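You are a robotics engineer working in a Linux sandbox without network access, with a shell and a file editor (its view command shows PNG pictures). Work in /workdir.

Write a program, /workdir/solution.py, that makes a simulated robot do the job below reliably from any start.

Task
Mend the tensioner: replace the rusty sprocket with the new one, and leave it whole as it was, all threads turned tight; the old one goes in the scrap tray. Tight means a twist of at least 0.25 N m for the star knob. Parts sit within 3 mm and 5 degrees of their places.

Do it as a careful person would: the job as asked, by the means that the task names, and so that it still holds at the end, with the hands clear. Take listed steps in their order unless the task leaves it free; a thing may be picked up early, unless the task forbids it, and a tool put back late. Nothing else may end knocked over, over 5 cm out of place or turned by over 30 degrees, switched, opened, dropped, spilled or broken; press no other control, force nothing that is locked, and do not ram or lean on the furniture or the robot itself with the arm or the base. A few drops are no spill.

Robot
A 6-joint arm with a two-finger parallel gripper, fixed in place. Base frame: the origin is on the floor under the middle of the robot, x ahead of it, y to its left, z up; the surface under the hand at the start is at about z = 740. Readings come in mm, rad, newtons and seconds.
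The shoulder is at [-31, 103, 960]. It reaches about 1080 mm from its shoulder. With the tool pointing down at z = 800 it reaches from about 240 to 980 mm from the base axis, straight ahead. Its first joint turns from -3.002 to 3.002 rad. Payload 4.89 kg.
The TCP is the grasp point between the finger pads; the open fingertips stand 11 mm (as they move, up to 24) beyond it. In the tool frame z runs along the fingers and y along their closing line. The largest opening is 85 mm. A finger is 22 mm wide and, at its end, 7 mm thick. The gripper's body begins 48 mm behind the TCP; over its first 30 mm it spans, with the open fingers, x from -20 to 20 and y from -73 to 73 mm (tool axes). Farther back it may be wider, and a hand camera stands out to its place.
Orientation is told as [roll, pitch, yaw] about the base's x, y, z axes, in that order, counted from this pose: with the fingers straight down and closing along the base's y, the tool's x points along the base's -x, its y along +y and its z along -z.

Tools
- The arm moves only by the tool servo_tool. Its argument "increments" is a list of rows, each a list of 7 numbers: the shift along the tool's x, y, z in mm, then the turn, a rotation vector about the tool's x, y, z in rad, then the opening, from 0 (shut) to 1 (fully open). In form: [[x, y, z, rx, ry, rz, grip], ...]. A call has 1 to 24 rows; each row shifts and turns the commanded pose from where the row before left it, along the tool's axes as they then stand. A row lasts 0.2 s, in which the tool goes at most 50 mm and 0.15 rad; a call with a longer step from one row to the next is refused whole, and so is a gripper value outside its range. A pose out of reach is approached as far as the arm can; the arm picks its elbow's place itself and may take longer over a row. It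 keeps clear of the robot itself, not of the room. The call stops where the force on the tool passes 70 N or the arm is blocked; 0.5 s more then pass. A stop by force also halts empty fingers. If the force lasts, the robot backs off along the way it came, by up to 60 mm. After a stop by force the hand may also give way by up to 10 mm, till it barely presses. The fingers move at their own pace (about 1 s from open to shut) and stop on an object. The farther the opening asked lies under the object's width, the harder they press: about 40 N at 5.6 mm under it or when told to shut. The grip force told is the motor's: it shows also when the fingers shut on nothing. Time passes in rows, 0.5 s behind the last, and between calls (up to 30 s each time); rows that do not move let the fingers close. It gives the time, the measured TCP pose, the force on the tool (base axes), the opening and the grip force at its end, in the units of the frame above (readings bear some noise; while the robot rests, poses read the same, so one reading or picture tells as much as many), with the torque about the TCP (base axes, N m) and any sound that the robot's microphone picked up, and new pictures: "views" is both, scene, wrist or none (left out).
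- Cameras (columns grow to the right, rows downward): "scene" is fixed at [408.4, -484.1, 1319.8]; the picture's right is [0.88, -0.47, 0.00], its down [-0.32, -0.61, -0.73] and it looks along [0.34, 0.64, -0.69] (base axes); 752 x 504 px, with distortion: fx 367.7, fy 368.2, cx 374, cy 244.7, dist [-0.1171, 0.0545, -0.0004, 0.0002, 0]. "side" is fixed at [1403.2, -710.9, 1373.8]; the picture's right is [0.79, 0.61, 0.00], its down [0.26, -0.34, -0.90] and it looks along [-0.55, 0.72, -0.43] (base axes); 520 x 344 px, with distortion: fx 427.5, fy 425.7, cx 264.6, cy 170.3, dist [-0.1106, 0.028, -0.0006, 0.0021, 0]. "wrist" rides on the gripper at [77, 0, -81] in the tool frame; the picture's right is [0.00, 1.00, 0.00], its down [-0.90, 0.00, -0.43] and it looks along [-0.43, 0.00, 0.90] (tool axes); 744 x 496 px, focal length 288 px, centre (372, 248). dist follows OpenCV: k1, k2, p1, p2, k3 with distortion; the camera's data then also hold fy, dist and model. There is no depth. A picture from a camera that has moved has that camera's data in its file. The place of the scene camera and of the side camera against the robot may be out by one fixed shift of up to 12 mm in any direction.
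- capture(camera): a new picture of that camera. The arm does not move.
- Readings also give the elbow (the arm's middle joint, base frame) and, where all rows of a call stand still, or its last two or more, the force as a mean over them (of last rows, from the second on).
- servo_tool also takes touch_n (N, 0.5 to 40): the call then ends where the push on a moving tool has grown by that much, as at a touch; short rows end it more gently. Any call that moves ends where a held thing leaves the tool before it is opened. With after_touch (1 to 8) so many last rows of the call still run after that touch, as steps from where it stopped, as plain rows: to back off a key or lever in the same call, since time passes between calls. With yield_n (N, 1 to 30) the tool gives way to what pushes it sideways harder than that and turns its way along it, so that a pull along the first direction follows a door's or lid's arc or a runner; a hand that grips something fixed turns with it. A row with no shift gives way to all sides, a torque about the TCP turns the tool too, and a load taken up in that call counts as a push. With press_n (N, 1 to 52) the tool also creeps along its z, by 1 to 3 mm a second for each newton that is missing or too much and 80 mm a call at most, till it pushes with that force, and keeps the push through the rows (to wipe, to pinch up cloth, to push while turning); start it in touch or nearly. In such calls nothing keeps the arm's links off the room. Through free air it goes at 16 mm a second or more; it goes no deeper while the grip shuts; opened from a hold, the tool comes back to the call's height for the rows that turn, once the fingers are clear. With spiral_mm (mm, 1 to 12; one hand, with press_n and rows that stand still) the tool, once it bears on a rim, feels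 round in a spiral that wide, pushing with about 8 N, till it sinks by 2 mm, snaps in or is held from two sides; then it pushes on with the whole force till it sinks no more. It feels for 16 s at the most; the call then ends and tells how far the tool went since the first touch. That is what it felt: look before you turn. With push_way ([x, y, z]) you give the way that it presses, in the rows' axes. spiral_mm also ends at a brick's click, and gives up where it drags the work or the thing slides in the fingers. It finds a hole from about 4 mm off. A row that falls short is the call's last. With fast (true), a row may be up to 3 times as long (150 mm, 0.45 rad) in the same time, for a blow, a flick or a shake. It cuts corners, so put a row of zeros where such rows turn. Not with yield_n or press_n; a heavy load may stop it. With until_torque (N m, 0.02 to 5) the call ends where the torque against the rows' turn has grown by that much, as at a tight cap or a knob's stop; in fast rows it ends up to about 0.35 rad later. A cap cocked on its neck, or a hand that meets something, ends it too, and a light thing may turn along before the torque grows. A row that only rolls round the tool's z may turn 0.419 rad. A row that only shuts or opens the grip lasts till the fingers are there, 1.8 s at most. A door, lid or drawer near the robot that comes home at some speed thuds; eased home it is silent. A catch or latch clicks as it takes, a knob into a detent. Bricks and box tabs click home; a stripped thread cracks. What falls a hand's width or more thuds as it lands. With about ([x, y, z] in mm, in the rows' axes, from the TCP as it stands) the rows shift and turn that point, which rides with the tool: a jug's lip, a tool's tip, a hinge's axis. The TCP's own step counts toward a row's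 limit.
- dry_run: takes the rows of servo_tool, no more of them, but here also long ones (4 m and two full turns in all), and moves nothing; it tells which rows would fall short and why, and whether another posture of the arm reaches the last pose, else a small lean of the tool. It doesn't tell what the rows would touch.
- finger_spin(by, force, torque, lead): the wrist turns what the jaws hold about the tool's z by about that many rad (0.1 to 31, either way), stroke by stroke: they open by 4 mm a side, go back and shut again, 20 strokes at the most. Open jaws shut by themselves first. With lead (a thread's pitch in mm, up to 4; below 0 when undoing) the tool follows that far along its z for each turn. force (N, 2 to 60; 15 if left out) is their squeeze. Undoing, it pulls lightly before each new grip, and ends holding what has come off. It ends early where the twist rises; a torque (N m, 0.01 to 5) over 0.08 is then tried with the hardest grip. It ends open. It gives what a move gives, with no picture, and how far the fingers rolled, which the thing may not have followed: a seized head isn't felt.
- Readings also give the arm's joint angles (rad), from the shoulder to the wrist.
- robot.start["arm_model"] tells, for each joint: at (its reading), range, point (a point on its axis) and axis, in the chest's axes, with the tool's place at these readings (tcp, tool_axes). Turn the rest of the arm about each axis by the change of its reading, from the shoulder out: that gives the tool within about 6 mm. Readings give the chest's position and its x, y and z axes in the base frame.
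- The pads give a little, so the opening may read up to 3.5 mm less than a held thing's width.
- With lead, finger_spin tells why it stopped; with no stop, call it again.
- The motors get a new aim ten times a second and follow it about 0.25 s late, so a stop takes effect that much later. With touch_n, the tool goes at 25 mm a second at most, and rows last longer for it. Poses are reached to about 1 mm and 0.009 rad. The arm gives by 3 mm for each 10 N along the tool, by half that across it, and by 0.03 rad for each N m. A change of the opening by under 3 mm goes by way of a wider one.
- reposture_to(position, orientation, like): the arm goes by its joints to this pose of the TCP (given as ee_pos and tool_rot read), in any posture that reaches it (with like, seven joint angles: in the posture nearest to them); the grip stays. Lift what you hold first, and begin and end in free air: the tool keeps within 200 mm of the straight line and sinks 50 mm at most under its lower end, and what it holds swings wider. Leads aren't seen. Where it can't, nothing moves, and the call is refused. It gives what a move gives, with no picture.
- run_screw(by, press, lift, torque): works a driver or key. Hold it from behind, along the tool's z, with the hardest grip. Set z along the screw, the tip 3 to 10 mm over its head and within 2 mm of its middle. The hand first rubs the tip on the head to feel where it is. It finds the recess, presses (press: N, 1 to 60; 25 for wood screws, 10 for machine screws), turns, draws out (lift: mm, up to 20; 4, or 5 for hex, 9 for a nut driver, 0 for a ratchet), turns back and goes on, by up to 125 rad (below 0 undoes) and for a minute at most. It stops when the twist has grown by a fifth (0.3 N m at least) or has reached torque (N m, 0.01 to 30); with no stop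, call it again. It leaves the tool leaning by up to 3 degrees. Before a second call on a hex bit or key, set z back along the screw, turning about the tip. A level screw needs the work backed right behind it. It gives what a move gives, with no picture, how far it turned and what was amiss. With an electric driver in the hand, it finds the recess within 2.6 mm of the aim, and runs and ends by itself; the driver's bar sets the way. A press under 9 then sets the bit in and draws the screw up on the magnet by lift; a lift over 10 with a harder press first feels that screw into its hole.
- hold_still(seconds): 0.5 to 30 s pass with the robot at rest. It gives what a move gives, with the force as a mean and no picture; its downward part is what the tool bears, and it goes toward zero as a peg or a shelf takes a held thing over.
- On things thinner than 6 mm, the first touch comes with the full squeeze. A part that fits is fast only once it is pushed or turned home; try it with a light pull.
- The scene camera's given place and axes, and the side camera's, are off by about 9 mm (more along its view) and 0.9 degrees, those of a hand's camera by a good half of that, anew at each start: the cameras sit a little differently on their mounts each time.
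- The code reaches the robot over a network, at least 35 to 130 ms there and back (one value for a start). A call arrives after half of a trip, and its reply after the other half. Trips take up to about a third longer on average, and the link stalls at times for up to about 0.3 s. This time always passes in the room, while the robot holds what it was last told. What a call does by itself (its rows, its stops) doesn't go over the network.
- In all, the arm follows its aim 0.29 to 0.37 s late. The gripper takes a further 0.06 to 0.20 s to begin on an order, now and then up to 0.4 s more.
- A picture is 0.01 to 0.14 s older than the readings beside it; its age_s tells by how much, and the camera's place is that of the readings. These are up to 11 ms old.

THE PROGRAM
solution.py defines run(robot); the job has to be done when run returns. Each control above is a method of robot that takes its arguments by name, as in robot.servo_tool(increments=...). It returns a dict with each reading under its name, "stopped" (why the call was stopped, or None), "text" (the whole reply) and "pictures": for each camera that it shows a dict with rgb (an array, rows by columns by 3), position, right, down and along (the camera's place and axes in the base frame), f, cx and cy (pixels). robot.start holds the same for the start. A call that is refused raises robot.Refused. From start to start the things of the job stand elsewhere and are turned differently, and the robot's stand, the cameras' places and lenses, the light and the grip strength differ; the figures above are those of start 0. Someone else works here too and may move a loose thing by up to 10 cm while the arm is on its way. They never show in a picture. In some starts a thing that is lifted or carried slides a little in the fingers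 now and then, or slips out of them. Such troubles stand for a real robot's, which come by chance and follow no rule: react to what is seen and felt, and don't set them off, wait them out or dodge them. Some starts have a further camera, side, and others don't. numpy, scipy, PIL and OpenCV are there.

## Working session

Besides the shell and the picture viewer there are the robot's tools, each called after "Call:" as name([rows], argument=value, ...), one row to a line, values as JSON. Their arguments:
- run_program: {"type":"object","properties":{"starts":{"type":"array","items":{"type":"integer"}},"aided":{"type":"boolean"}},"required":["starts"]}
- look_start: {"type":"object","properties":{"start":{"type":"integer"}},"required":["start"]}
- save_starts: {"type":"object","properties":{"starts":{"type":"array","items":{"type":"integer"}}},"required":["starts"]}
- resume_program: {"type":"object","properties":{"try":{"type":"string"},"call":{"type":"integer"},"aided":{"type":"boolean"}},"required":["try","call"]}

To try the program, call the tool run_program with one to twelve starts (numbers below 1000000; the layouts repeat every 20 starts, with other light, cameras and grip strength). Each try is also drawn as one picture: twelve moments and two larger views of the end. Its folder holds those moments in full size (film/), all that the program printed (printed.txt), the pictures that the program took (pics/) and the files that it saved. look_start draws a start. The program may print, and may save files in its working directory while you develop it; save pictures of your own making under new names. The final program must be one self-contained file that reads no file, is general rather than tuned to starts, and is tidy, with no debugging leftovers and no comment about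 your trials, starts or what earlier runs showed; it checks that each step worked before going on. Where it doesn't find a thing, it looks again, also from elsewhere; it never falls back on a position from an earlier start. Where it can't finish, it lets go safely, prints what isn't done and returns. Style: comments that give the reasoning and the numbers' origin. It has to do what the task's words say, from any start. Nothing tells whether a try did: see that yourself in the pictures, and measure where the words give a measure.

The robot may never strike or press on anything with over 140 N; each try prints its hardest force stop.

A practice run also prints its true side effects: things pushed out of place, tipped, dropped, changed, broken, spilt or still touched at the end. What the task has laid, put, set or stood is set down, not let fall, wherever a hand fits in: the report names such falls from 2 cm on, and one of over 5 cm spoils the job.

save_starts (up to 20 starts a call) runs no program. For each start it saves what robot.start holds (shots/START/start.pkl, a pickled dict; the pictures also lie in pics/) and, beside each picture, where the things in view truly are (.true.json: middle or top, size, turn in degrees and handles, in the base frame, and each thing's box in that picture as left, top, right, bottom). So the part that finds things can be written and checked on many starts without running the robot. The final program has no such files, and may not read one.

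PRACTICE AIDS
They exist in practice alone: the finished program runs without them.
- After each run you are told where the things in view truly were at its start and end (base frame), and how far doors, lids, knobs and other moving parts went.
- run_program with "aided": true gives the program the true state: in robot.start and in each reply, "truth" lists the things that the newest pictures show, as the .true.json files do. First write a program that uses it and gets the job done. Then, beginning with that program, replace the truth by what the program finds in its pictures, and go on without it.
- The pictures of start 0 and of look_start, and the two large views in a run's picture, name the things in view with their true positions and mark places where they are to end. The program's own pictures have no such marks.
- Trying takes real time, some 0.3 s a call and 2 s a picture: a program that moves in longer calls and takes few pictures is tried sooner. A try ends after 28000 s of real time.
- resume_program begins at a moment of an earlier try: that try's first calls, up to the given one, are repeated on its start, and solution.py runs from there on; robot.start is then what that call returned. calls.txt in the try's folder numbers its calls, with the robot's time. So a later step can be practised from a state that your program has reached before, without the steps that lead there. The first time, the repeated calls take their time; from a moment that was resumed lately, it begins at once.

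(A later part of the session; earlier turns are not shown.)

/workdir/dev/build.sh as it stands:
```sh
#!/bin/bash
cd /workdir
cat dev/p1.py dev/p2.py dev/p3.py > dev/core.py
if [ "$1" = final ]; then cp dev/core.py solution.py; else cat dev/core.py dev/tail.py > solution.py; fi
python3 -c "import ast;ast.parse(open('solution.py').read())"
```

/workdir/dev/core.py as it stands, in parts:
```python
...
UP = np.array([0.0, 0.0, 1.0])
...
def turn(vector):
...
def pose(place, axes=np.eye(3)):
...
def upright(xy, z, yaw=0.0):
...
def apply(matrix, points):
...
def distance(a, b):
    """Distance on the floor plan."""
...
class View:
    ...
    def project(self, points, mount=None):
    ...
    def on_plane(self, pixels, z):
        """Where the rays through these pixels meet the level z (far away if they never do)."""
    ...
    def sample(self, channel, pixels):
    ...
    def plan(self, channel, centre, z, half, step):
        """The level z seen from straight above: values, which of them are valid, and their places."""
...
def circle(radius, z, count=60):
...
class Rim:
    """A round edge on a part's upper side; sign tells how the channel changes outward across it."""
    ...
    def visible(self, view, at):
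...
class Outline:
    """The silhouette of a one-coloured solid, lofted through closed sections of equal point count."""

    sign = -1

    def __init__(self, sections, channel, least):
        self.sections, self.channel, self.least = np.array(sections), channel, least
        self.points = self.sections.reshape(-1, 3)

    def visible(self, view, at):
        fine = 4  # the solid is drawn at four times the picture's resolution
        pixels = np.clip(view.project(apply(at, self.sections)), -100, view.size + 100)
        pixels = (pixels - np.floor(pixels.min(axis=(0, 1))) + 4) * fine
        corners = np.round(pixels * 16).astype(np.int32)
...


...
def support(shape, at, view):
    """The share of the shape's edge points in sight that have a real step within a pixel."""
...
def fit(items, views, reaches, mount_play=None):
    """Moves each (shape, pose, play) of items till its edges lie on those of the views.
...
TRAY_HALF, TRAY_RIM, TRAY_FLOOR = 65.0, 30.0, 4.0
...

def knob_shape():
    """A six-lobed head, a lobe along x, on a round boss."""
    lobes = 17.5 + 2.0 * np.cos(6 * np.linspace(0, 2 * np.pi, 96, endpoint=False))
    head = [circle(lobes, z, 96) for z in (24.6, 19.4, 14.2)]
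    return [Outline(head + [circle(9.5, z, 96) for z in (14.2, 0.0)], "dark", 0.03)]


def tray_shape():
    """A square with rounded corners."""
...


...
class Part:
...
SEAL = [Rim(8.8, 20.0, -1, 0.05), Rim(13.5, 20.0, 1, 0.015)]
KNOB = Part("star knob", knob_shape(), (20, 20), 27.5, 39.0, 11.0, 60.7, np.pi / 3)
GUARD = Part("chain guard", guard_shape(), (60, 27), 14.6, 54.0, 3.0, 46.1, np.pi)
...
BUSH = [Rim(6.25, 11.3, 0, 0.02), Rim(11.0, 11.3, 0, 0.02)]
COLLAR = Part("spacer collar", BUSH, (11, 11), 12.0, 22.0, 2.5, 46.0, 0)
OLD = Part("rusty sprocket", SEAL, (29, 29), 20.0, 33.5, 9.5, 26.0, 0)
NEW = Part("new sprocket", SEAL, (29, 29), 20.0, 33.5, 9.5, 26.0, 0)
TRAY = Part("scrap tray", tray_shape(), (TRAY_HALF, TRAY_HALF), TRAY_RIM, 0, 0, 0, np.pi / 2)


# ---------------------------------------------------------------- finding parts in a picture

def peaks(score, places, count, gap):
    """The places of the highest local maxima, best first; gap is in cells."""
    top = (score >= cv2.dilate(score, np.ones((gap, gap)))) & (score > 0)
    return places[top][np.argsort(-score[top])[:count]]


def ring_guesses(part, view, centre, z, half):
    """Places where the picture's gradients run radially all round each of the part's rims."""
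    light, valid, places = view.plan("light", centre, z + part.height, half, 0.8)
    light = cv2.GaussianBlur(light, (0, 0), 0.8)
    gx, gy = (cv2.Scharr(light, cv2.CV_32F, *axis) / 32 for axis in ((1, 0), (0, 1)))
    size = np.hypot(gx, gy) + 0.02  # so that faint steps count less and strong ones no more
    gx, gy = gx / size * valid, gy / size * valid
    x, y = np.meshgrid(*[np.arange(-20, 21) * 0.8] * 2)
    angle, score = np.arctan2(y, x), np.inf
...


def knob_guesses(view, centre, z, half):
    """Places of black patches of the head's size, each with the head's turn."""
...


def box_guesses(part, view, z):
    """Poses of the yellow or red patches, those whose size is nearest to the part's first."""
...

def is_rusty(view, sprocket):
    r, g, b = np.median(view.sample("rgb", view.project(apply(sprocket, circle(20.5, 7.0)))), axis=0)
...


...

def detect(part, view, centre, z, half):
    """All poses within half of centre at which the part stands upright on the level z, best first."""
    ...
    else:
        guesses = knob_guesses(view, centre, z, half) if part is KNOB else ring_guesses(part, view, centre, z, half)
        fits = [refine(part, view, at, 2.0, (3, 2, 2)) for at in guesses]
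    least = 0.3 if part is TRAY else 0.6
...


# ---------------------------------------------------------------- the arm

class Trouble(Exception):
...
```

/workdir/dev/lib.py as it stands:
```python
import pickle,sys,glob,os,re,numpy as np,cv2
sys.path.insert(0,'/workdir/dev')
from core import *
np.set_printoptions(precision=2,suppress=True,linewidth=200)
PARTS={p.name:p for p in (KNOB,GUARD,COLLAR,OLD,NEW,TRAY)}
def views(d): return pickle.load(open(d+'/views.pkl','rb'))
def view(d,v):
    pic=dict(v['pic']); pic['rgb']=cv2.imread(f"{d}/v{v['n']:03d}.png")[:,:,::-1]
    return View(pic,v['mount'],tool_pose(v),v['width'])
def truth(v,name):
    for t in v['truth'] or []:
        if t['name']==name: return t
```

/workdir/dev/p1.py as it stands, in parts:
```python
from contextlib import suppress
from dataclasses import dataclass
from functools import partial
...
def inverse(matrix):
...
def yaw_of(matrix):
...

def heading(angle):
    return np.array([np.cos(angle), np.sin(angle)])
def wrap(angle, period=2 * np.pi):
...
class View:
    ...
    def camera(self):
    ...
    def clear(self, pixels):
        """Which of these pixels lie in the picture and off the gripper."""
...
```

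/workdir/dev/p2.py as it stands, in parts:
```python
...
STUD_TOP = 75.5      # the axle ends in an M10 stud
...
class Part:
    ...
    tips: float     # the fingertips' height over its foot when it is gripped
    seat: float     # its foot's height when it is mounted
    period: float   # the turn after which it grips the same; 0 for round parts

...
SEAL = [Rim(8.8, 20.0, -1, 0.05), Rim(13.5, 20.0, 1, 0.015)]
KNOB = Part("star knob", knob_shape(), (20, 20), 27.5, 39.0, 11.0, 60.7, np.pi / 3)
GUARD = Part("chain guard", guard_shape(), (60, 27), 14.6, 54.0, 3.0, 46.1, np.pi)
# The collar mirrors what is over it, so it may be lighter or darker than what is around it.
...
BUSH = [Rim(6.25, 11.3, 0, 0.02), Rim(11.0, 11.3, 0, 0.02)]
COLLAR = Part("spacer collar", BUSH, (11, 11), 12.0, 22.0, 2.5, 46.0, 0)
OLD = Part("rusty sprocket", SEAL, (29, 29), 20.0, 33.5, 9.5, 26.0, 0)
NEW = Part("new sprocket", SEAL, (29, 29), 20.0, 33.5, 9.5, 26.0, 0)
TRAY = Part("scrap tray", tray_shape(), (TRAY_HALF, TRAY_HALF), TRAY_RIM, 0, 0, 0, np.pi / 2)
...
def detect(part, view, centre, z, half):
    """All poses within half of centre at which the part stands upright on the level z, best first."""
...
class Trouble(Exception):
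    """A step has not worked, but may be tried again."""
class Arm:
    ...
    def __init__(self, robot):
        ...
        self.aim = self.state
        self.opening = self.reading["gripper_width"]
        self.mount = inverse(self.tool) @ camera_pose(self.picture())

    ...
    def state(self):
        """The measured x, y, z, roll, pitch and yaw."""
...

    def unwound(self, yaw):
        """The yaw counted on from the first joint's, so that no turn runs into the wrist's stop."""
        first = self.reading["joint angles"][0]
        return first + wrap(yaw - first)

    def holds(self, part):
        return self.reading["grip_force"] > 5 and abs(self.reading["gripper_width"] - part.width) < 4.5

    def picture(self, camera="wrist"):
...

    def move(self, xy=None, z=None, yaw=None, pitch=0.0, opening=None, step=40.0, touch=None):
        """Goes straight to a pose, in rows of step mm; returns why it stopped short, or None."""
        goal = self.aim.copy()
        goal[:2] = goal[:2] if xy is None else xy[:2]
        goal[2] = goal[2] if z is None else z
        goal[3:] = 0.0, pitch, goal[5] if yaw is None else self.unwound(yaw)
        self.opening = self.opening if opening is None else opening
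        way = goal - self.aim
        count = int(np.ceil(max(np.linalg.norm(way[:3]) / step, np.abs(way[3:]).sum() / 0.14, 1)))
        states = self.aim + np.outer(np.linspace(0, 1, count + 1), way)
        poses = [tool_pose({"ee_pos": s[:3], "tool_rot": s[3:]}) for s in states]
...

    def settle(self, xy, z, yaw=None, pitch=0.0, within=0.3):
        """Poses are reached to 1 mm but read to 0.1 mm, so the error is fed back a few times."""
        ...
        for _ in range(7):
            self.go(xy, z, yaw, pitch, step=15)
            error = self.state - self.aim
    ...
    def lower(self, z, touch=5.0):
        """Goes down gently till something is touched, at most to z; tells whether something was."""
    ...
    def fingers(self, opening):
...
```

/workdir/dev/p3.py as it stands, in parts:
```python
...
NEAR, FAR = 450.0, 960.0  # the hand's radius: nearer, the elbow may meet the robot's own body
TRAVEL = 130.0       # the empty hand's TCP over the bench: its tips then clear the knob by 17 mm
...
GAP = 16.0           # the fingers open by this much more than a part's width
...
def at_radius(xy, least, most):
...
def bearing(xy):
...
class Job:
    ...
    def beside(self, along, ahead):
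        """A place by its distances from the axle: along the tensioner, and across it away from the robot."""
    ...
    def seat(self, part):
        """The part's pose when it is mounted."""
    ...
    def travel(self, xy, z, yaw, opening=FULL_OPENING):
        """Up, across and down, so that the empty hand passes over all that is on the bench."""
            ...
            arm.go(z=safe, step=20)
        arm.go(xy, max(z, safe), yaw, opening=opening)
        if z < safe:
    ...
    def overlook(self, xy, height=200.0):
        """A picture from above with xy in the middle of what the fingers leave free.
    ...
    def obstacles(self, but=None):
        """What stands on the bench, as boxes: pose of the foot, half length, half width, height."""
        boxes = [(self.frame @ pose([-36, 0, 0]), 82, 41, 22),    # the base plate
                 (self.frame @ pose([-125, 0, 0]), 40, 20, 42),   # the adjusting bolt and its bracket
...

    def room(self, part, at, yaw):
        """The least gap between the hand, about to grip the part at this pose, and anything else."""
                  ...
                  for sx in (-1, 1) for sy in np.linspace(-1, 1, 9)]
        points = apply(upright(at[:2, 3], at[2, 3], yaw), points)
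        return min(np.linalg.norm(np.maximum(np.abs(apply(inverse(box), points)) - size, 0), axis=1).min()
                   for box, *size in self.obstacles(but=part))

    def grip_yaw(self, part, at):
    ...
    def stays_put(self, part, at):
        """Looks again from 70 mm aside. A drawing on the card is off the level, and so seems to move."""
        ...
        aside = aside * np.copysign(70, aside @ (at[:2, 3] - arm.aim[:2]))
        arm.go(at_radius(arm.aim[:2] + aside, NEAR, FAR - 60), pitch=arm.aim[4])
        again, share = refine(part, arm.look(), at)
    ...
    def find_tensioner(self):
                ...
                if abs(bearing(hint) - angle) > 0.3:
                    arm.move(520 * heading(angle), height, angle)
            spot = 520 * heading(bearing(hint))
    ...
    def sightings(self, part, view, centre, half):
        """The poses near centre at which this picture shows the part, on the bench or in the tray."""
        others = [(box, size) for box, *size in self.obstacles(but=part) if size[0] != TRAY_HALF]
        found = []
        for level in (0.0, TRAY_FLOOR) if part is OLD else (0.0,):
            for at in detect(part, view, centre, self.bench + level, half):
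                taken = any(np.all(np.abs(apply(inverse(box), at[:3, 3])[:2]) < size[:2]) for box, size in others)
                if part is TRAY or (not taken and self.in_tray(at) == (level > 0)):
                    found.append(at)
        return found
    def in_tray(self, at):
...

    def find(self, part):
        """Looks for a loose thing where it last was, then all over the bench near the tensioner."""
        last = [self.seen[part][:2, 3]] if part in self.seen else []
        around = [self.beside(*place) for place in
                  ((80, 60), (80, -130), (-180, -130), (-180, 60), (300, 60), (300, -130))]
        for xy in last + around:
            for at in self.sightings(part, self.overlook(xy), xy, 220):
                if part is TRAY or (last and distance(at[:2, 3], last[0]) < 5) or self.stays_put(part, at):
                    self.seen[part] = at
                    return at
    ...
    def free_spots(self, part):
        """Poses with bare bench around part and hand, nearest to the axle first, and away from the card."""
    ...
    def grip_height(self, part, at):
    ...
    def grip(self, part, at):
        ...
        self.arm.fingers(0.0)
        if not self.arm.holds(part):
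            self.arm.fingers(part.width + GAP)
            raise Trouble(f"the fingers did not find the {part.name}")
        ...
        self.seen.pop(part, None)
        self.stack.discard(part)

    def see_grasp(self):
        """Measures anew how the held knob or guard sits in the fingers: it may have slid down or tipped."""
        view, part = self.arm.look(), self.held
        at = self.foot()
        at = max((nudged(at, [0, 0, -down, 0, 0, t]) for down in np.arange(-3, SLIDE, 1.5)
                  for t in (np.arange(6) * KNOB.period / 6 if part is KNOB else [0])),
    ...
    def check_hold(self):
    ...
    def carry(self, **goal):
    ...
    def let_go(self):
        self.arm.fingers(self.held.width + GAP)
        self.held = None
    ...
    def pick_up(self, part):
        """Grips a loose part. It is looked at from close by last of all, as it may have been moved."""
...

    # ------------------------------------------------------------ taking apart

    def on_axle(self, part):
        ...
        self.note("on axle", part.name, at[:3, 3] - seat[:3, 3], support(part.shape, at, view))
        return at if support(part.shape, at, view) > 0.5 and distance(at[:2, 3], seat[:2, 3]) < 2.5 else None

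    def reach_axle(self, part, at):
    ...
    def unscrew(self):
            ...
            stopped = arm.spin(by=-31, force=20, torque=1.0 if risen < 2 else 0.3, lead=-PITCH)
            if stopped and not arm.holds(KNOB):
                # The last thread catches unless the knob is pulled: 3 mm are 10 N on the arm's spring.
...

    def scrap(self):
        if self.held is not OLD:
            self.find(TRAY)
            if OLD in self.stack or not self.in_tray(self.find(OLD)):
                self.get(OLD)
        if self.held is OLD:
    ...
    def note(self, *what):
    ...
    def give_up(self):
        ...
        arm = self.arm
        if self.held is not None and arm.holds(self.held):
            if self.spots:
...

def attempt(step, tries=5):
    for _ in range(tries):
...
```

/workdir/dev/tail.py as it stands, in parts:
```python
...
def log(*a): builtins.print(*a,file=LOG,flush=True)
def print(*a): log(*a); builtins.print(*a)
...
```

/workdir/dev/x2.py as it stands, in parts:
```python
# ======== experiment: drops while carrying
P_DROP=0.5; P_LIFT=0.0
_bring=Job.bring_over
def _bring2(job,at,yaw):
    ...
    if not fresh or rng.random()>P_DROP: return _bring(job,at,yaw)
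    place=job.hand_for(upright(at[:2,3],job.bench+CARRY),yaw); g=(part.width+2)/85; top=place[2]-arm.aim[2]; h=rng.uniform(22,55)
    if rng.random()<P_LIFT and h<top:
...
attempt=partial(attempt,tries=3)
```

View /workdir/v/a.png

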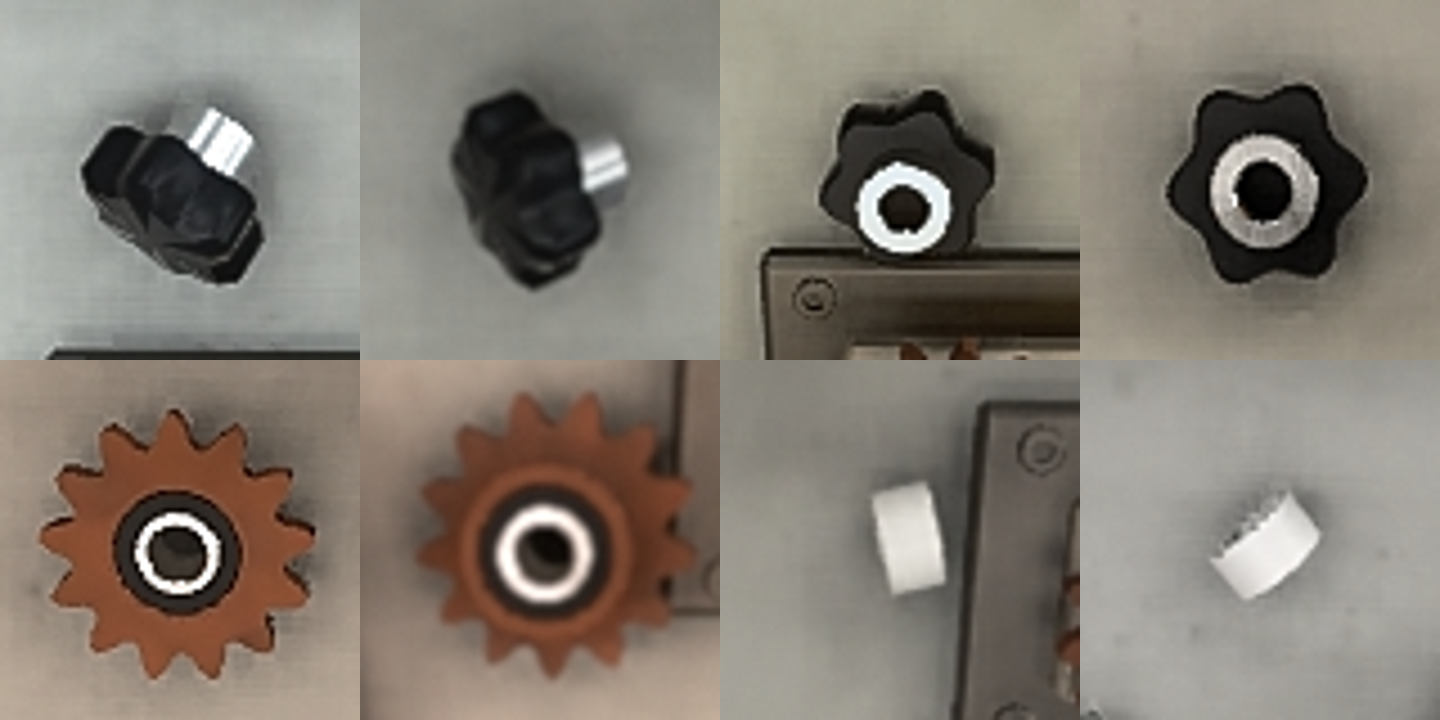

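```bash
cd /workdir && cp dev/p2.py dev/p2_v2.py && cp dev/p3.py dev/p3_v2.py && cp dev/core.py dev/core_v2.py && python3 - <<'E'
s=open('dev/p2.py').read()
a=s.index('def knob_shape'); b=s.index('def tray_shape')
s=s[:a]+'''def knob_shape():
    """The black six-lobed head, a lobe along x. The metal boss under it hardly shows."""
    lobes = 17.5 + 2.0 * np.cos(6 * np.linspace(0, 2 * np.pi, 96, endpoint=False))
    return [Outline([circle(8.0, 27.0, 96)] + [circle(lobes, z, 96) for z in (24.6, 19.4, 14.2)], "dark", 0.03)]


'''+s[b:]
s=s.replace('''TRAY = Part("scrap tray", tray_shape(), (TRAY_HALF, TRAY_HALF), TRAY_RIM, 0, 0, 0, np.pi / 2)
''','''TRAY = Part("scrap tray", tray_shape(), (TRAY_HALF, TRAY_HALF), TRAY_RIM, 0, 0, 0, np.pi / 2)


def resting(tilt=0.0, height=0.0, yaws=(0,)):
    """Poses tilted about y, by their yaws in degrees; a knob then lies on two of its lobes."""
    tilted = pose([0, 0, 0], turn([0, tilt, 0]) @ turn(KNOB.period / 2 * UP))
    return [upright((0, 0), height, np.radians(yaw)) @ tilted for yaw in yaws]


# How a round part may come to rest after a fall: the edges that it then shows, and its poses.
# A sprocket shows the same seal when it is upside down; it may also lean on the tray's wall.
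BOSS_END = [Rim(9.3, 0.0, -1, 0.05), Rim(5.0, 0.0, 1, 0.05)]
BARREL = [Outline([circle(11.0, z, 48) for z in np.linspace(0, 12, 7)], "light", 0.02)]
RESTS = {KNOB: [(KNOB.shape, resting(yaws=(0, 20, 40))),
                (KNOB.shape, resting(1.03, 8.1, range(0, 360, 20))),
                (KNOB.shape + BOSS_END, resting(np.pi, KNOB.height, (0, 20, 40)))],
         COLLAR: [(BUSH, resting()), (BARREL, resting(np.pi / 2, 11.0, range(0, 180, 15)))],
         **{part: [(SEAL, resting()), (SEAL, resting(0.7, 18.0, range(0, 360, 30)))] for part in (OLD, NEW)}}
''')
a=s.index('def ring_guesses'); b=s.index('def knob_guesses')
s=s[:a]+'''def edge_guesses(shape, poses, view, half):
    """The poses, shifted by up to half to where the picture's gradients run across all the shape's edges."""
    centre, cell, reach = poses[0][:2, 3], 0.8, 50
    level = apply(poses[0], shape[0].points)[:, 2].mean()
    scores = np.inf
    for edge in shape:
        image, valid, places = view.plan(edge.channel, centre, level, half, cell)
        image = cv2.GaussianBlur(image, (0, 0), 0.8)
        # Gradients and normals are complex numbers here. Faint steps count less, strong ones no more.
        gradient = (cv2.Scharr(image, cv2.CV_32F, 1, 0) + 1j * cv2.Scharr(image, cv2.CV_32F, 0, 1)) / 32
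        gradient *= valid / (np.abs(gradient) + 0.02)
        votes = []
        for at in poses:
            points, normals = edge.visible(view, at)
            pixels = view.project(apply(at, points))
            xy, beyond = (view.on_plane(p, level)[:, :2] - centre for p in (pixels, pixels + normals))
            outward = np.exp(1j * np.angle((beyond - xy) @ [1, 1j]))
            # Where the step may go either way, the doubled angle makes both ways count alike.
            field, wanted = (gradient, edge.sign * outward) if edge.sign else (gradient ** 2, outward ** 2)
            kernel = np.zeros((2 * reach + 1, 2 * reach + 1), complex)
            column, row = np.clip(np.round(xy / cell).astype(int) + reach, 0, 2 * reach).T
            np.add.at(kernel, (row, column), wanted / len(wanted))
            votes.append(sum(cv2.filter2D(np.float32(of(field)), -1, cv2.GaussianBlur(of(kernel), (0, 0), 0.7))
                             for of in (np.real, np.imag)))
        scores = np.minimum(scores, votes)
    best = np.dstack([places - centre, scores.argmax(axis=0)])
    return [upright((x, y), 0) @ poses[int(k)] for x, y, k in peaks(scores.max(axis=0) - 0.1, best, 4, 9)]


'''+s[b:]
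a=s.index('def is_rusty'); b=s.index('def detect')
s=s[:a]+'''def colours_fit(part, view, at):
    """Tells apart what has the same edges: the two sprockets, and the knob's top from its underside."""
    if part is KNOB:
        end = circle(7.0, KNOB.height if at[2, 2] > 0 else 0.0)
        return (np.median(view.sample("dark", view.project(apply(at, end)))) > 0.45) == (at[2, 2] > 0)
    if part in (OLD, NEW):
        r, g, b = np.median(view.sample("rgb", view.project(apply(at, circle(20.5, 7.0)))), axis=0)
        return (r > 1.35 * g and r > 1.5 * b) == (part is OLD)
    return True


def refine(part, view, at, play=4.0, reaches=(5, 3, 2, 2)):
    """The pose of an upright part at a known height, and how well the picture bears it out."""
    at, = fit([(part.shape, at, [play, play, 0, 0, 0, 0.2 if part.period else 0])], [view], reaches)
    return at, support(part.shape, at, view) * colours_fit(part, view, at)


'''+s[b:]
s=s.replace('''        guesses = knob_guesses(view, centre, z, half) if part is KNOB else ring_guesses(part, view, centre, z, half)
''','''        guesses = (knob_guesses(view, centre, z, half) if part is KNOB
                   else edge_guesses(part.shape, [upright(centre, z)], view, half))
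''')
s=s.replace('''# ---------------------------------------------------------------- the arm
''','''def refine_fallen(part, shape, views, at):
    """As refine, for a part at any height and tilt."""
    reaches = (14, 9, 5, 3, 2) if part is GUARD else (6, 4, 3, 2, 2)
    at, = fit([(shape, at, [6, 6, 6, 0.1, 0.1, 0.2])], views, reaches)
    return at, np.mean([support(shape, at, view) * colours_fit(part, view, at) for view in views])


def fallen_guesses(part, view, centre, z):
    """The shapes and poses in which the part may have come to rest on the level z, near centre."""
    if part is GUARD:
        return [(part.shape, at) for at in box_guesses(part, view, z)[:2] if distance(at[:2, 3], centre) < 200]
    return [(shape, at) for shape, poses in RESTS[part]
            for at in edge_guesses(shape, [upright(centre, z) @ at for at in poses], view, 140)]


# ---------------------------------------------------------------- the arm
''')
open('dev/p2.py','w').write(s)
s=open('dev/p1.py').read()
s=s.replace('''    sign = -1

    def __init__(self, sections, channel, least):
        self.sections, self.channel, self.least = np.array(sections), channel, least
''','''    def __init__(self, sections, channel, least):
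        self.sections, self.channel, self.least = np.array(sections), channel, least
        self.sign = 0 if channel == "light" else -1  # bare metal may be lighter or darker than the bench
''')
open('dev/p1.py','w').write(s)
E
dev/build.sh; cat > dev/t8.py <<'E'
from lib import *
import time
from multiprocessing import Pool
cv2.setNumThreads(1)
cases=[]
for d in sorted(glob.glob('runs/01[78]*')):
    V={v['n']:v for v in views(d)}
    for l in open(d+'/log.txt'):
        if l.startswith('DROP') and 'tilt' in l:
            n=int(l.split('#')[1].split()[0]); name=[k for k in PARTS if k in l][0]; tilt=int(l.split()[-1])
            if tilt>3 or n%7==0: cases.append((d,V[n],name))
def go(c):
    d,v,name=c; part=PARTS[name]; w=view(d,v); t=truth(v,name); t0=time.time()
    centre=v['seen'][name][:2,3]; res=[]
    for level in (0,):
        for shape,at in fallen_guesses(part,w,centre,v['bench']+level):
            at,sh=refine_fallen(part,shape,[w],at)
            c=apply(at,[0,0,part.height/2]); res.append((round(sh,2),(c-t['centre']).round(0).tolist(),int(np.degrees(np.arccos(np.clip(at[2,2],-1,1))))))
    res.sort(key=lambda r:-r[0])
    return f"{d[5:]} {v['n']} {name} {t['tilt']} {time.time()-t0:.1f}s {res[:3]}"
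with Pool(8) as p:
    for r in p.imap(go,cases): print(r)
E
nproc; python3 dev/t8.py
```

```text
2
017_start0 224 spacer collar 90 11.2s [(np.float64(1.0), [2.0, 1.0, -10.0], 89), (np.float64(0.79), [86.0, -102.0, -33.0], 111), (np.float64(0.77), [61.0, 79.0, 5.0], 93)]
017_start0 322 new sprocket 0 12.1s [(np.float64(1.0), [-1.0, 0.0, -0.0], 2), (np.float64(0.94), [1.0, 1.0, 13.0], 24), (np.float64(0.9), [1.0, 0.0, 14.0], 23)]
017_start1 92 chain guard 171 1.8s [(np.float64(0.89), [1.0, -0.0, -0.0], 10)]
017_start11 89 chain guard 14 1.3s [(np.float64(0.97), [-0.0, 0.0, 0.0], 13)]
017_start2 238 star knob 0 17.0s [(np.float64(1.0), [1.0, 0.0, 2.0], 15), (np.float64(1.0), [-0.0, 1.0, 2.0], 14), (np.float64(0.99), [-0.0, -0.0, 2.0], 7)]
017_start3 175 spacer collar 0 10.0s [(np.float64(1.0), [-0.0, 1.0, -0.0], 2), (np.float64(0.85), [12.0, 99.0, -22.0], 97), (np.float64(0.84), [13.0, 85.0, 2.0], 95)]
017_start3 204 spacer collar 90 11.2s [(np.float64(1.0), [-1.0, 2.0, -6.0], 90), (np.float64(0.86), [26.0, 76.0, 6.0], 147), (np.float64(0.81), [20.0, 79.0, -1.0], 98)]
017_start3 273 star knob 0 19.1s [(np.float64(1.0), [0.0, 1.0, 3.0], 6), (np.float64(0.73), [-87.0, 121.0, -25.0], 78), (np.float64(0.7), [-85.0, 118.0, -21.0], 78)]
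017_start3 287 chain guard 0 1.4s [(np.float64(0.97), [0.0, 0.0, 0.0], 5)]
017_start3 301 new sprocket 0 11.8s [(np.float64(1.0), [-0.0, -1.0, 2.0], 2), (np.float64(0.97), [-0.0, 1.0, 13.0], 25), (np.float64(0.94), [-0.0, 1.0, 14.0], 25)]
017_start4 223 spacer collar 180 10.0s [(np.float64(1.0), [0.0, -0.0, -2.0], 2), (np.float64(0.9), [40.0, 86.0, -3.0], 101), (np.float64(0.89), [49.0, 96.0, -23.0], 98)]
017_start4 239 spacer collar 180 9.8s [(np.float64(1.0), [163.0, -67.0, -72.0], 33), (np.float64(0.92), [41.0, 90.0, -7.0], 105), (np.float64(0.88), [164.0, -67.0, -74.0], 112)]
017_start4 254 spacer collar 180 10.9s [(np.float64(1.0), [163.0, -68.0, -72.0], 145), (np.float64(1.0), [166.0, -68.0, -76.0], 34), (np.float64(0.9), [42.0, 91.0, -12.0], 114)]
017_start5 210 spacer collar 0 11.4s [(np.float64(1.0), [1.0, 0.0, -2.0], 1), (np.float64(0.78), [17.0, 63.0, 23.0], 5), (np.float64(0.62), [4.0, 1.0, -4.0], 85)]
017_start5 224 spacer collar 0 10.5s [(np.float64(0.98), [-0.0, 1.0, -2.0], 0), (np.float64(0.8), [18.0, 62.0, 27.0], 18), (np.float64(0.78), [-79.0, 13.0, -15.0], 67)]
017_start5 262 star knob 59 16.3s [(np.float64(1.0), [1.0, -0.0, -4.0], 54), (np.float64(1.0), [1.0, -0.0, -3.0], 54), (np.float64(0.99), [1.0, -0.0, -4.0], 53)]
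017_start5 287 new sprocket 0 12.6s [(np.float64(1.0), [0.0, 0.0, -1.0], 1), (np.float64(0.88), [2.0, -0.0, 12.0], 29), (np.float64(0.87), [2.0, -0.0, 13.0], 30)]
017_start6 112 spacer collar 0 11.5s [(np.float64(1.0), [-2.0, 0.0, 11.0], 159), (np.float64(0.89), [18.0, 2.0, -59.0], 30), (np.float64(0.87), [102.0, 17.0, -53.0], 74)]
017_start6 182 spacer collar 0 10.6s [(np.float64(1.0), [122.0, -131.0, -85.0], 141), (np.float64(1.0), [122.0, -131.0, -85.0], 142), (np.float64(1.0), [121.0, -130.0, -84.0], 142)]
017_start7 70 star knob 0 18.8s [(np.float64(0.39), [6.0, -0.0, -68.0], 51), (np.float64(0.38), [14.0, 6.0, -53.0], 39), (np.float64(0.37), [10.0, 21.0, -63.0], 29)]
017_start7 224 spacer collar 0 9.4s [(np.float64(1.0), [1.0, -0.0, -2.0], 2), (np.float64(0.76), [53.0, -75.0, 56.0], 99), (np.float64(0.75), [3.0, 3.0, -16.0], 81)]
017_start7 287 star knob 0 20.1s [(np.float64(1.0), [0.0, 0.0, 2.0], 6), (np.float64(1.0), [1.0, 1.0, 3.0], 15), (np.float64(0.5), [-67.0, 70.0, 17.0], 154)]
017_start8 241 spacer collar 180 10.4s [(np.float64(0.94), [2.0, 0.0, -3.0], 113), (np.float64(0.52), [0.0, -0.0, 4.0], 108), (np.float64(0.48), [103.0, -85.0, -6.0], 113)]
017_start9 202 spacer collar 90 12.2s [(np.float64(0.9), [79.0, -46.0, -8.0], 101), (np.float64(0.89), [1.0, 1.0, -2.0], 79), (np.float64(0.85), [73.0, -50.0, -2.0], 85)]
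018_start12 95 star knob 180 20.6s [(np.float64(1.0), [-0.0, 0.0, 5.0], 178), (np.float64(0.53), [2.0, 8.0, -24.0], 46), (np.float64(0.44), [88.0, 43.0, -51.0], 152)]
018_start14 132 spacer collar 90 12.9s [(np.float64(1.0), [-1.0, 1.0, -7.0], 88), (np.float64(0.7), [-79.0, -82.0, -8.0], 77), (np.float64(0.68), [-70.0, -79.0, 47.0], 26)]
018_start15 334 star knob 180 19.8s [(np.float64(0.98), [1.0, 1.0, 5.0], 179), (np.float64(0.41), [128.0, -51.0, 25.0], 40), (np.float64(0.35), [166.0, -78.0, -1.0], 170)]
018_start16 93 chain guard 11 0.9s [(np.float64(0.95), [0.0, 1.0, 1.0], 9)]
018_start17 290 chain guard 11 1.2s [(np.float64(0.97), [1.0, -0.0, -0.0], 10)]
018_start18 202 rusty sprocket 180 16.3s [(np.float64(1.0), [-1.0, -1.0, 1.0], 1), (np.float64(0.98), [1.0, -0.0, 14.0], 34), (np.float64(0.98), [1.0, -0.0, 14.0], 35)]
018_start19 93 star knob 180 27.1s [(np.float64(0.94), [-2.0, -1.0, 9.0], 176), (np.float64(0.87), [-1.0, -0.0, -4.0], 9), (np.float64(0.63), [119.0, -20.0, -31.0], 34)]
018_start20 123 spacer collar 180 15.6s [(np.float64(1.0), [-0.0, 1.0, -1.0], 0), (np.float64(0.91), [25.0, 123.0, -169.0], 110), (np.float64(0.86), [21.0, 109.0, -149.0], 93)]
018_start21 165 rusty sprocket 11 18.6s [(np.float64(1.0), [-1.0, 1.0, 2.0], 10), (np.float64(1.0), [3.0, 0.0, 9.0], 24), (np.float64(1.0), [3.0, 1.0, 7.0], 24)]
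018_start22 91 star knob 0 23.1s [(np.float64(0.92), [1.0, 1.0, 2.0], 10), (np.float64(0.64), [-27.0, 93.0, 40.0], 58), (np.float64(0.64), [9.0, 4.0, 47.0], 57)]
018_start22 191 rusty sprocket 14 20.4s [(np.float64(1.0), [-0.0, 1.0, 1.0], 13), (np.float64(0.23), [-39.0, -76.0, 173.0], 51), (np.float64(0.0), [95.0, 54.0, -6.0], 2)]
018_start23 75 star knob 58 18.1s [(np.float64(0.89), [-0.0, 1.0, -0.0], 52), (np.float64(0.85), [-0.0, 0.0, 0.0], 52), (np.float64(0.61), [-129.0, 76.0, -18.0], 72)]
```

```bash
cd /workdir && cat > dev/t9.py <<'E'
from lib import *
from PIL import Image, ImageDraw
d='runs/017_start0'; v=[v for v in views(d) if v['n']==224][0]; w=view(d,v); F=v['frame']
ims=[]
for z in (10,20,32):
    u,vv=np.meshgrid(np.arange(-180,70,0.25),np.arange(55,-55,-0.25))
    P=apply(F,np.dstack([u,vv,np.full_like(u,z)]))
    im=Image.fromarray(np.clip(w.sample('rgb',w.project(P))*150,0,255).astype(np.uint8)); dr=ImageDraw.Draw(im)
    for x in range(-180,70,20): dr.line([( (x+180)*4,0),((x+180)*4,440)],fill=(0,0,255)); dr.text(((x+180)*4+2,2),str(x),fill=(255,0,0))
    for y in range(-40,50,20): dr.line([(0,(55-y)*4),(1000,(55-y)*4)],fill=(0,0,255)); dr.text((2,(55-y)*4),str(y),fill=(255,0,0))
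    ims.append(np.array(im))
Image.fromarray(np.vstack(ims[:2])).save('v/a.png')
E
python3 dev/t9.py
```

```text
(no output)
```

View /workdir/v/a.png

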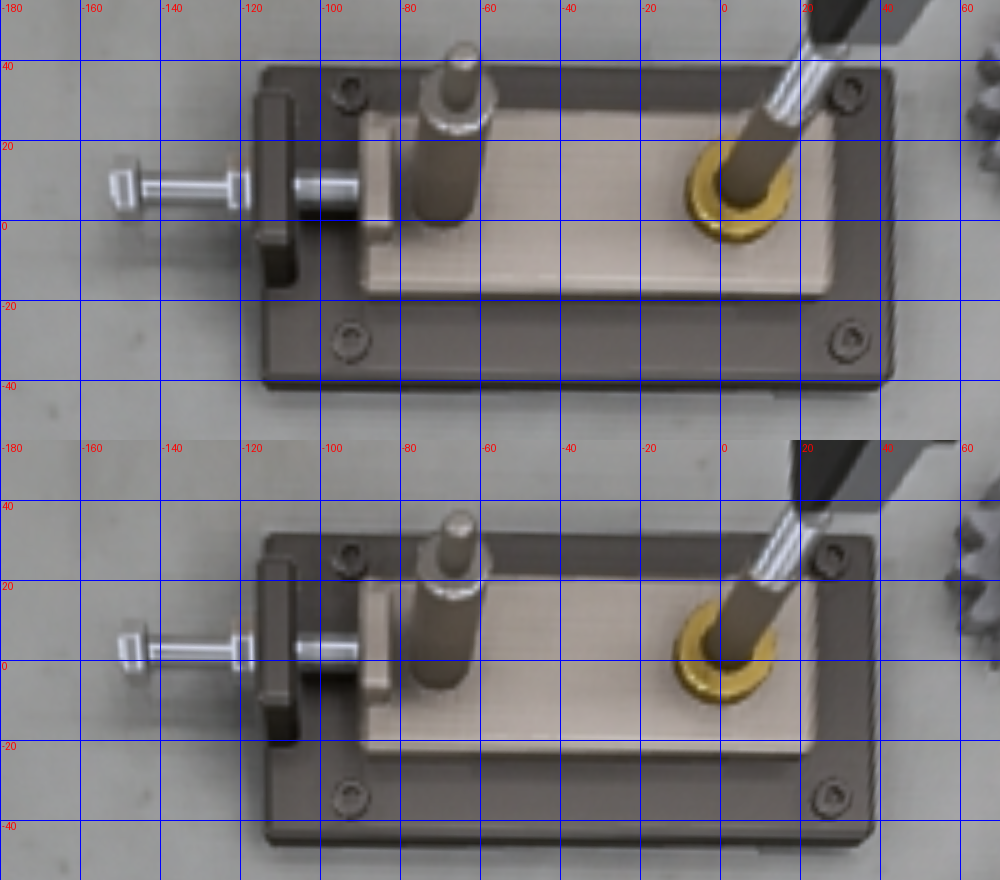

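```bash
cd /workdir && python3 - <<'E'
def rep(s,a,b,n=1):
    assert s.count(a)>=1,a
    assert n==0 or s.count(a)==n,(a,s.count(a))
    return s.replace(a,b)
s=open('dev/p1.py').read()
s=rep(s,'''    def __init__(self, sections, channel, least):
        self.sections, self.channel, self.least = np.array(sections), channel, least
        self.sign = 0 if channel == "light" else -1  # bare metal may be lighter or darker than the bench
''','''    sign = -1

    def __init__(self, sections, channel, least):
        self.sections, self.channel, self.least = np.array(sections), channel, least
''')
s=rep(s,'from dataclasses import dataclass','from dataclasses import dataclass, replace')
s=rep(s,'''def heading(angle):''','''def tilt_of(matrix):
    return np.arccos(np.clip(matrix[2, 2], -1, 1))


def heading(angle):''')
open('dev/p1.py','w').write(s)

s=open('dev/p2.py').read()
s=rep(s,'''def fallen_guesses(part, view, centre, z):''','''def fallen_guesses(part, view, centre, z, half):''')
s=rep(s,'''distance(at[:2, 3], centre) < 200]''','''distance(at[:2, 3], centre) < half + 60]''')
s=rep(s,'''for at in poses], view, 140)]''','''for at in poses], view, half)]''')
s=rep(s,'''    seat: float     # its foot's height when it is mounted
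''','''    waist: float    # the height at which it is widest
    seat: float     # its foot's height when it is mounted
''')
s=rep(s,'39.0, 11.0, 60.7','39.0, 11.0, 19.4, 60.7'); s=rep(s,'54.0, 3.0, 46.1','54.0, 3.0, 8.0, 46.1')
s=rep(s,'22.0, 2.5, 46.0','22.0, 2.5, 6.0, 46.0'); s=rep(s,'33.5, 9.5, 26.0','33.5, 9.5, 3.5, 26.0',2); s=rep(s,'TRAY_RIM, 0, 0, 0,','TRAY_RIM, 0, 0, 0, 0,')
s=rep(s,'''        self.opening = self.reading["gripper_width"]
        self.mount''','''        self.opening, self.pitch = self.reading["gripper_width"], 0.0
        self.mount''')
s=rep(s,'''    def unwound(self, yaw):
        """The yaw counted on from the first joint's, so that no turn runs into the wrist's stop."""
        first = self.reading["joint angles"][0]
        return first + wrap(yaw - first)

    def holds(self, part):
        return self.reading["grip_force"] > 5 and abs(self.reading["gripper_width"] - part.width) < 4.5
''','''    def unwound(self, yaw, most=np.pi):
        """The yaw counted on from the first joint's, so that no turn runs into the wrist's stop."""
        first = self.reading["joint angles"][0]
        return first + np.clip(wrap(yaw - first), -most, most)

    def holds(self):
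        return self.reading["grip_force"] > 5 and self.reading["gripper_width"] > 8
''')
s=rep(s,'''yaw=None, pitch=0.0, opening=None''','''yaw=None, pitch=None, opening=None''')
s=rep(s,'''        goal = self.aim.copy()
        goal[:2] =''','''        self.opening = self.opening if opening is None else opening
        self.pitch = self.pitch if pitch is None else pitch
        goal = self.aim.copy()
        goal[:2] =''')
s=rep(s,'''        goal[3:] = 0.0, pitch, goal[5] if yaw is None else self.unwound(yaw)
        self.opening = self.opening if opening is None else opening
''','''        goal[3:] = 0.0, self.pitch, goal[5] if yaw is None else self.unwound(yaw, 2.95)  # it stops at 3.05
''')
s=rep(s,'''yaw=None, pitch=0.0, within=0.3''','''yaw=None, within=0.3'''); s=rep(s,'self.go(xy, z, yaw, pitch, step=15)','self.go(xy, z, yaw, step=15)')
open('dev/p2.py','w').write(s)

s=open('dev/p3.py').read()
s=rep(s,'arm.go(xy, max(z, safe), yaw, opening=opening)','arm.go(xy, max(z, safe), yaw, 0.0, opening)')
s=rep(s,', pitch=arm.aim[4])',')'); s=rep(s,'arm.move(520 * heading(angle), height, angle)','arm.move(520 * heading(angle), height, angle, 0.0)')
a=s.index('        boxes = [(self.frame @ pose([-36'); b=s.index('    def room(')
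s=s[:a]+'''        boxes = [(self.frame @ pose([-36, 0, 0]), 80, 40, 10),    # the base plate
                 (self.frame @ pose([-34, 0, 0]), 56, 22, 20),    # the slide
                 (self.frame @ pose([-118, 0, 0]), 37, 17, 42),   # the adjusting bolt and its bracket
                 (self.frame @ pose([-70, 0, 0]), 9, 9, 70),      # the pin
                 (self.frame, 7, 7, STUD_TOP)]
        for part, at in [(part, self.seat(part)) for part in self.stack] + list(self.seen.items()):
            if part is TRAY:
                walls = [upright((TRAY_HALF - 3) * heading(t), 0, t) for t in np.arange(4) * np.pi / 2]
                boxes += [(at @ wall, 3, TRAY_HALF, TRAY_RIM) for wall in walls]
            elif part is not but:
                boxes.append((at, *part.half, part.height))
        return boxes

    def clearance(self, points, but):
        return min(np.linalg.norm(np.maximum(np.abs(apply(inverse(box), points)) - size, 0), axis=-1).min()
                   for box, *size in self.obstacles(but))

'''+s[b:]
s=rep(s,'''        points = apply(upright(at[:2, 3], at[2, 3], yaw), points)
        return min(np.linalg.norm(np.maximum(np.abs(apply(inverse(box), points)) - size, 0), axis=1).min()
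                   for box, *size in self.obstacles(but=part))
''','''        return self.clearance(apply(upright(at[:2, 3], at[2, 3], yaw), points), but=part)
''')
s=rep(s,'''        others = [(box, size) for box, *size in self.obstacles(but=part) if size[0] != TRAY_HALF]
        found = []''','''        found = []''')
s=rep(s,'''                taken = any(np.all(np.abs(apply(inverse(box), at[:3, 3])[:2]) < size[:2]) for box, size in others)
                if part is TRAY or (not taken and self.in_tray(at) == (level > 0)):
''','''                if part is TRAY or (self.clearance(at[:3, 3], part) > 1 and self.in_tray(at) == (level > 0)):
''')
s=rep(s,'''    def find(self, part):
        """Looks for a loose thing where it last was, then all over the bench near the tensioner."""
        last = [self.seen[part][:2, 3]] if part in self.seen else []
        around = [self.beside(*place) for place in
                  ((80, 60), (80, -130), (-180, -130), (-180, 60), (300, 60), (300, -130))]
        for xy in last + around:
            for at in self.sightings(part, self.overlook(xy), xy, 220):
                if part is TRAY or (last and distance(at[:2, 3], last[0]) < 5) or self.stays_put(part, at):
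''','''    def places_to_look(self, part):
        """Where a loose thing last was, then all over the bench near the tensioner."""
        around = ((80, 60), (80, -130), (-180, -130), (-180, 60), (300, 60), (300, -130), (-50, -320))
        return ([self.seen[part][:2, 3]] if part in self.seen else []) + [self.beside(*place) for place in around]

    def find(self, part):
        for xy in self.places_to_look(part):
            for at in self.sightings(part, self.overlook(xy), xy, 220):
                known = part in self.seen and distance(at[:2, 3], self.seen[part][:2, 3]) < 5
                if part is TRAY or known or self.stays_put(part, at):
''')
s=rep(s,'''        if not self.arm.holds(part):
            self.arm.fingers(part.width + GAP)''','''        if not self.arm.holds() or abs(self.arm.reading["gripper_width"] - part.width) > 4.5:
            self.arm.fingers(part.width + GAP)''')
s=s.replace('arm.holds(part)','arm.holds()').replace('arm.holds(KNOB)','arm.holds()').replace('arm.holds(self.held)','arm.holds()')
s=rep(s,'self.arm.fingers(self.held.width + GAP)','self.arm.fingers(self.arm.reading["gripper_width"] + GAP)')
s=rep(s,'''        return at if support(part.shape, at, view) > 0.5 and distance(at[:2, 3], seat[:2, 3]) < 2.5 else None
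''','''        straight = distance(at[:2, 3], seat[:2, 3]) < 2.5 and tilt_of(at) < 0.06
        return at if straight and support(part.shape, at, view) > 0.5 else None
''')
s=rep(s,'''            self.stack.discard(part)
            self.pick_up(part)
''','''            self.stack.discard(part)
            try:
                self.pick_up(part)
            except Trouble:
                self.rescue(part)
                raise
''')
s=rep(s,'''    # ------------------------------------------------------------ taking apart
''','''    # ------------------------------------------------------------ parts that have fallen

    def fallen_poses(self, part, views, centre, half):
        """The poses near centre in which the pictures show the part lying on something, best first."""
        fits = [refine_fallen(part, shape, views, at) for level in (0, 18, 38, 60)  # up to the guard's top
                for shape, at in fallen_guesses(part, views[0], centre, self.bench + level, half)]
        poses = []
        for at, share in sorted(fits, key=lambda f: -f[1]):
            middle = apply(at, [0, 0, part.height / 2])
            over, gap = middle[2] - self.bench, self.clearance(middle, part)
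            if share > 0.7 and gap > 2 and over > part.height / 2 - 7 and min(over, gap) < 28:
                poses.append(at)
                self.note("fallen", part.name, len(views), round(share, 2), apply(inverse(self.frame), middle), round(np.degrees(tilt_of(at))))
        return poses

    def find_fallen(self, part):
        """One picture leaves height and tilt open, so each likely place is seen from three sides."""
        tried = []
        for xy in self.places_to_look(part):
            for guess in self.fallen_poses(part, [self.overlook(xy)], xy, 150):
                place = apply(guess, [0, 0, part.height / 2])[:2]
                if all(distance(place, other) > 25 for other in tried):
                    tried.append(place)
                    views = [self.overlook(place + self.beside(*shift) - self.axle, 140)
                             for shift in ((0, 0), (60, -30), (-60, -30))]
                    for at in self.fallen_poses(part, views, place, 30):
                        return at
        raise Trouble(f"the {part.name} is not in sight")

    def grip_fallen(self, part, at):
        """Grips it from above across its widest; if it lies over, with its top toward the camera."""
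        arm, wide = self.arm, replace(part, width=2 * part.half[1], tips=0.0)
        self.seen.pop(part, None)
        if part is not GUARD and 0.5 < tilt_of(at) < 2.6:
            yaws = bearing(-at[:2, 2]) + np.pi * np.arange(1 if part is KNOB else 2)
        else:
            yaws = yaw_of(at) + np.arange(0, 6.28, part.period or np.pi / 12)
        waists = [apply(at, [x, 0, part.waist]) for x in ((0, -25, 25) if part is GUARD else (0,))]
        grips = [(upright(waist, max(waist[2] - 6, self.bench + 2)), yaw) for waist in waists for yaw in yaws]
        tips, yaw = max(grips, key=lambda g: min(self.room(wide, *g), 8) - abs(wrap(g[1] - self.ahead))
                        + min(self.room(replace(wide, tips=12.0), *g), 1))
        z = self.grip_height(wide, tips)
        self.travel(tips[:2, 3], z + 45, yaw, wide.width + GAP)
        arm.settle(tips[:2, 3], z + 45, yaw, within=0.6)
        if arm.lower(z, touch=8):
            # Where there is no room, the closing finger at least sweeps the part clear for the next time.
            arm.go(z=arm.state[2] + 2)
        arm.fingers(0.0)
        self.held, self.grasp = part, inverse(arm.tool) @ at
        self.check_hold()

    def rescue(self, part):
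        """Takes up a part that lies badly and stands it on free bench, the rusty one in the tray."""
        arm = self.arm
        spot = self.seen[TRAY] if part is OLD else self.free_spots(GUARD)[0]
        at = self.find_fallen(part)
        self.grip_fallen(part, at)
        # Leaning the hand rights the part. At 1 rad the collar is well past its tipping point, 0.5 rad
        # from lying; a knob on its head needs 1.2 rad to fall on its side, and is righted the next time.
        lean = 0.0
        if part in (KNOB, COLLAR) and tilt_of(at) > 0.5:
            lean = 1.22 if tilt_of(at) > 2.6 else min(tilt_of(at), 1.0)
        # The wrist leans over the length of the free place, and not toward the robot, where the arm would dip.
        yaw = bearing(spot[:2, 3]) + wrap(yaw_of(spot) - bearing(spot[:2, 3]), np.pi)
        xy = at_radius(spot[:2, 3] - 30 * lean * heading(yaw), 0, FAR - 20)
        self.carry(z=max(arm.aim[2] + 30, self.bench + TRAVEL + 10), step=5, touch=20)
        self.carry(xy=xy, yaw=yaw, pitch=lean, step=25)
        arm.lower(self.bench + 10, touch=4)
        self.check_hold()
        self.seen[part] = upright(xy, self.bench)
        self.let_go()

    # ------------------------------------------------------------ taking apart
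''')
s=rep(s,'''            if OLD in self.stack or not self.in_tray(self.find(OLD)):
''','''            if OLD in self.stack or not self.scrapped():
''')
s=rep(s,'''        self.find(TRAY)
        if not self.in_tray(self.find(OLD)):
            raise''','''        if not self.scrapped():
            raise''')
s=rep(s,'''    def scrap(self):
''','''    def scrapped(self):
        tray = self.find(TRAY)[:2, 3]
        for at in filter(self.in_tray, self.sightings(OLD, self.overlook(tray), tray, 80)):
            self.seen[OLD] = at
            return True
        return False

    def scrap(self):
''')
s=rep(s,'def attempt(step, tries=5)','def attempt(step, tries=8)')
open('dev/p3.py','w').write(s)
s=open('dev/x2.py').read()
s=rep(s,'P_DROP=0.5; P_LIFT=0.0','P_DROP=0.5; P_LIFT=0.4'); s=rep(s,'h=rng.uniform(22,55)','h=rng.uniform(30,90)'); s=rep(s,'tries=3','tries=6')
open('dev/x2.py','w').write(s)
E
dev/build.sh; cat > dev/t10.py <<'E'
# old vs new upright detection on stored pictures
from lib import *
import core_v2 as old, collections
cv2.setNumThreads(1)
OP={p.name:p for p in (old.KNOB,old.GUARD,old.COLLAR,old.OLD,old.NEW)}
stat=collections.defaultdict(list)
for d in sorted(glob.glob('runs/016*'))[int(sys.argv[1])::2]:
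    for v in views(d):
        if v['frame'] is None or not (v['who'].endswith('find>overlook') or v['who'].endswith('pick_up')): continue
        w=None
        for name in ('star knob','spacer collar','new sprocket','rusty sprocket'):
            t=truth(v,name)
            if not t or name==v['held']: continue
            z=t['centre'][2]-PARTS[name].height/2
            if z>746 or distance(t['centre'],v['ee_pos'])>170: continue
            w=w or view(d,v)
            if not w.clear(w.project(np.array(t['centre']))): continue
            r=[]
            for mod,part in ((old,OP[name]),(sys.modules['core'],PARTS[name])):
                f=mod.detect(part,w,np.array(v['ee_pos'][:2]),v['bench']+(4 if z>742 else 0),200)
                e=[distance(a[:2,3],t['centre']) for a in f]
                r+=[min(e,default=99),sum(x>4 for x in e)]
            stat[name].append(r)
for k,r in stat.items():
    r=np.array(r); print(k,len(r),'old miss',(r[:,0]>3).sum(),'err',np.median(r[:,0]).round(2),'false',r[:,1].sum(),'new miss',(r[:,2]>3).sum(),'err',np.median(r[:,2]).round(2),'false',r[:,3].sum())
E
(python3 dev/t10.py 0 & python3 dev/t10.py 1; wait)
```

```text
new sprocket 29 old miss 0 err 0.99 false 0.0 new miss 0 err 0.99 false 0.0
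star knob 55 old miss 2 err 0.53 false 0.0 new miss 3 err 0.56 false 0.0
spacer collar 33 old miss 0 err 0.38 false 23.0 new miss 0 err 0.38 false 27.0
rusty sprocket 41 old miss 0 err 0.78 false 0.0 new miss 0 err 0.78 false 0.0
new sprocket 40 old miss 0 err 0.6 false 1.0 new miss 0 err 0.6 false 1.0
star knob 53 old miss 5 err 0.54 false 0.0 new miss 5 err 0.54 false 0.0
spacer collar 42 old miss 0 err 0.57 false 26.0 new miss 0 err 0.57 false 26.0
rusty sprocket 51 old miss 0 err 0.76 false 0.0 new miss 0 err 0.76 false 0.0
```

```bash
cd /workdir && cat > dev/t11.py <<'E'
from lib import *
for d in sorted(glob.glob('runs/016*')):
    for v in views(d):
        if v['frame'] is None or not (v['who'].endswith('find>overlook') or v['who'].endswith('pick_up')): continue
        t=truth(v,'star knob')
        if not t or t['centre'][2]>760 or distance(t['centre'],v['ee_pos'])>170: continue
        w=view(d,v); px=w.project(np.array(t['centre']))
        if not w.clear(px): continue
        f=detect(KNOB,w,np.array(v['ee_pos'][:2]),v['bench'],200)
        if not f:
            at,sh=refine(KNOB,w,upright(t['centre'],v['bench'],np.radians(t['yaw'])))
            print(d,v['n'],v['who'],px.round(),round(sh,2),colours_fit(KNOB,w,at))
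E
python3 dev/t11.py; (cat dev/core.py dev/tail.py; echo SEED=1; cat dev/x2.py) > solution.py; python3 -c "import ast;ast.parse(open('solution.py').read())"
```

```text
runs/016_start24 183 mount>insert>get>pick_up [679.  65.] 0.22 True
runs/016_start27 160 mount>insert>get>pick_up [649. 239.] 0.29 True
runs/016_start29 221 mount>insert>get>pick_up [380. 413.] 0.98 True
runs/016_start30 191 mount>insert>get>pick_up [534. 302.] 0.31 True
runs/016_start30 218 mount>insert>get>pick_up [391. 421.] 0.38 True
runs/016_start30 228 mount>insert>get>pick_up [384. 421.] 0.34 True
runs/016_start32 171 mount>insert>get>pick_up [671.  44.] 0.2 True
runs/016_start35 151 mount>insert>get>pick_up [413. 381.] 0.4 True
```

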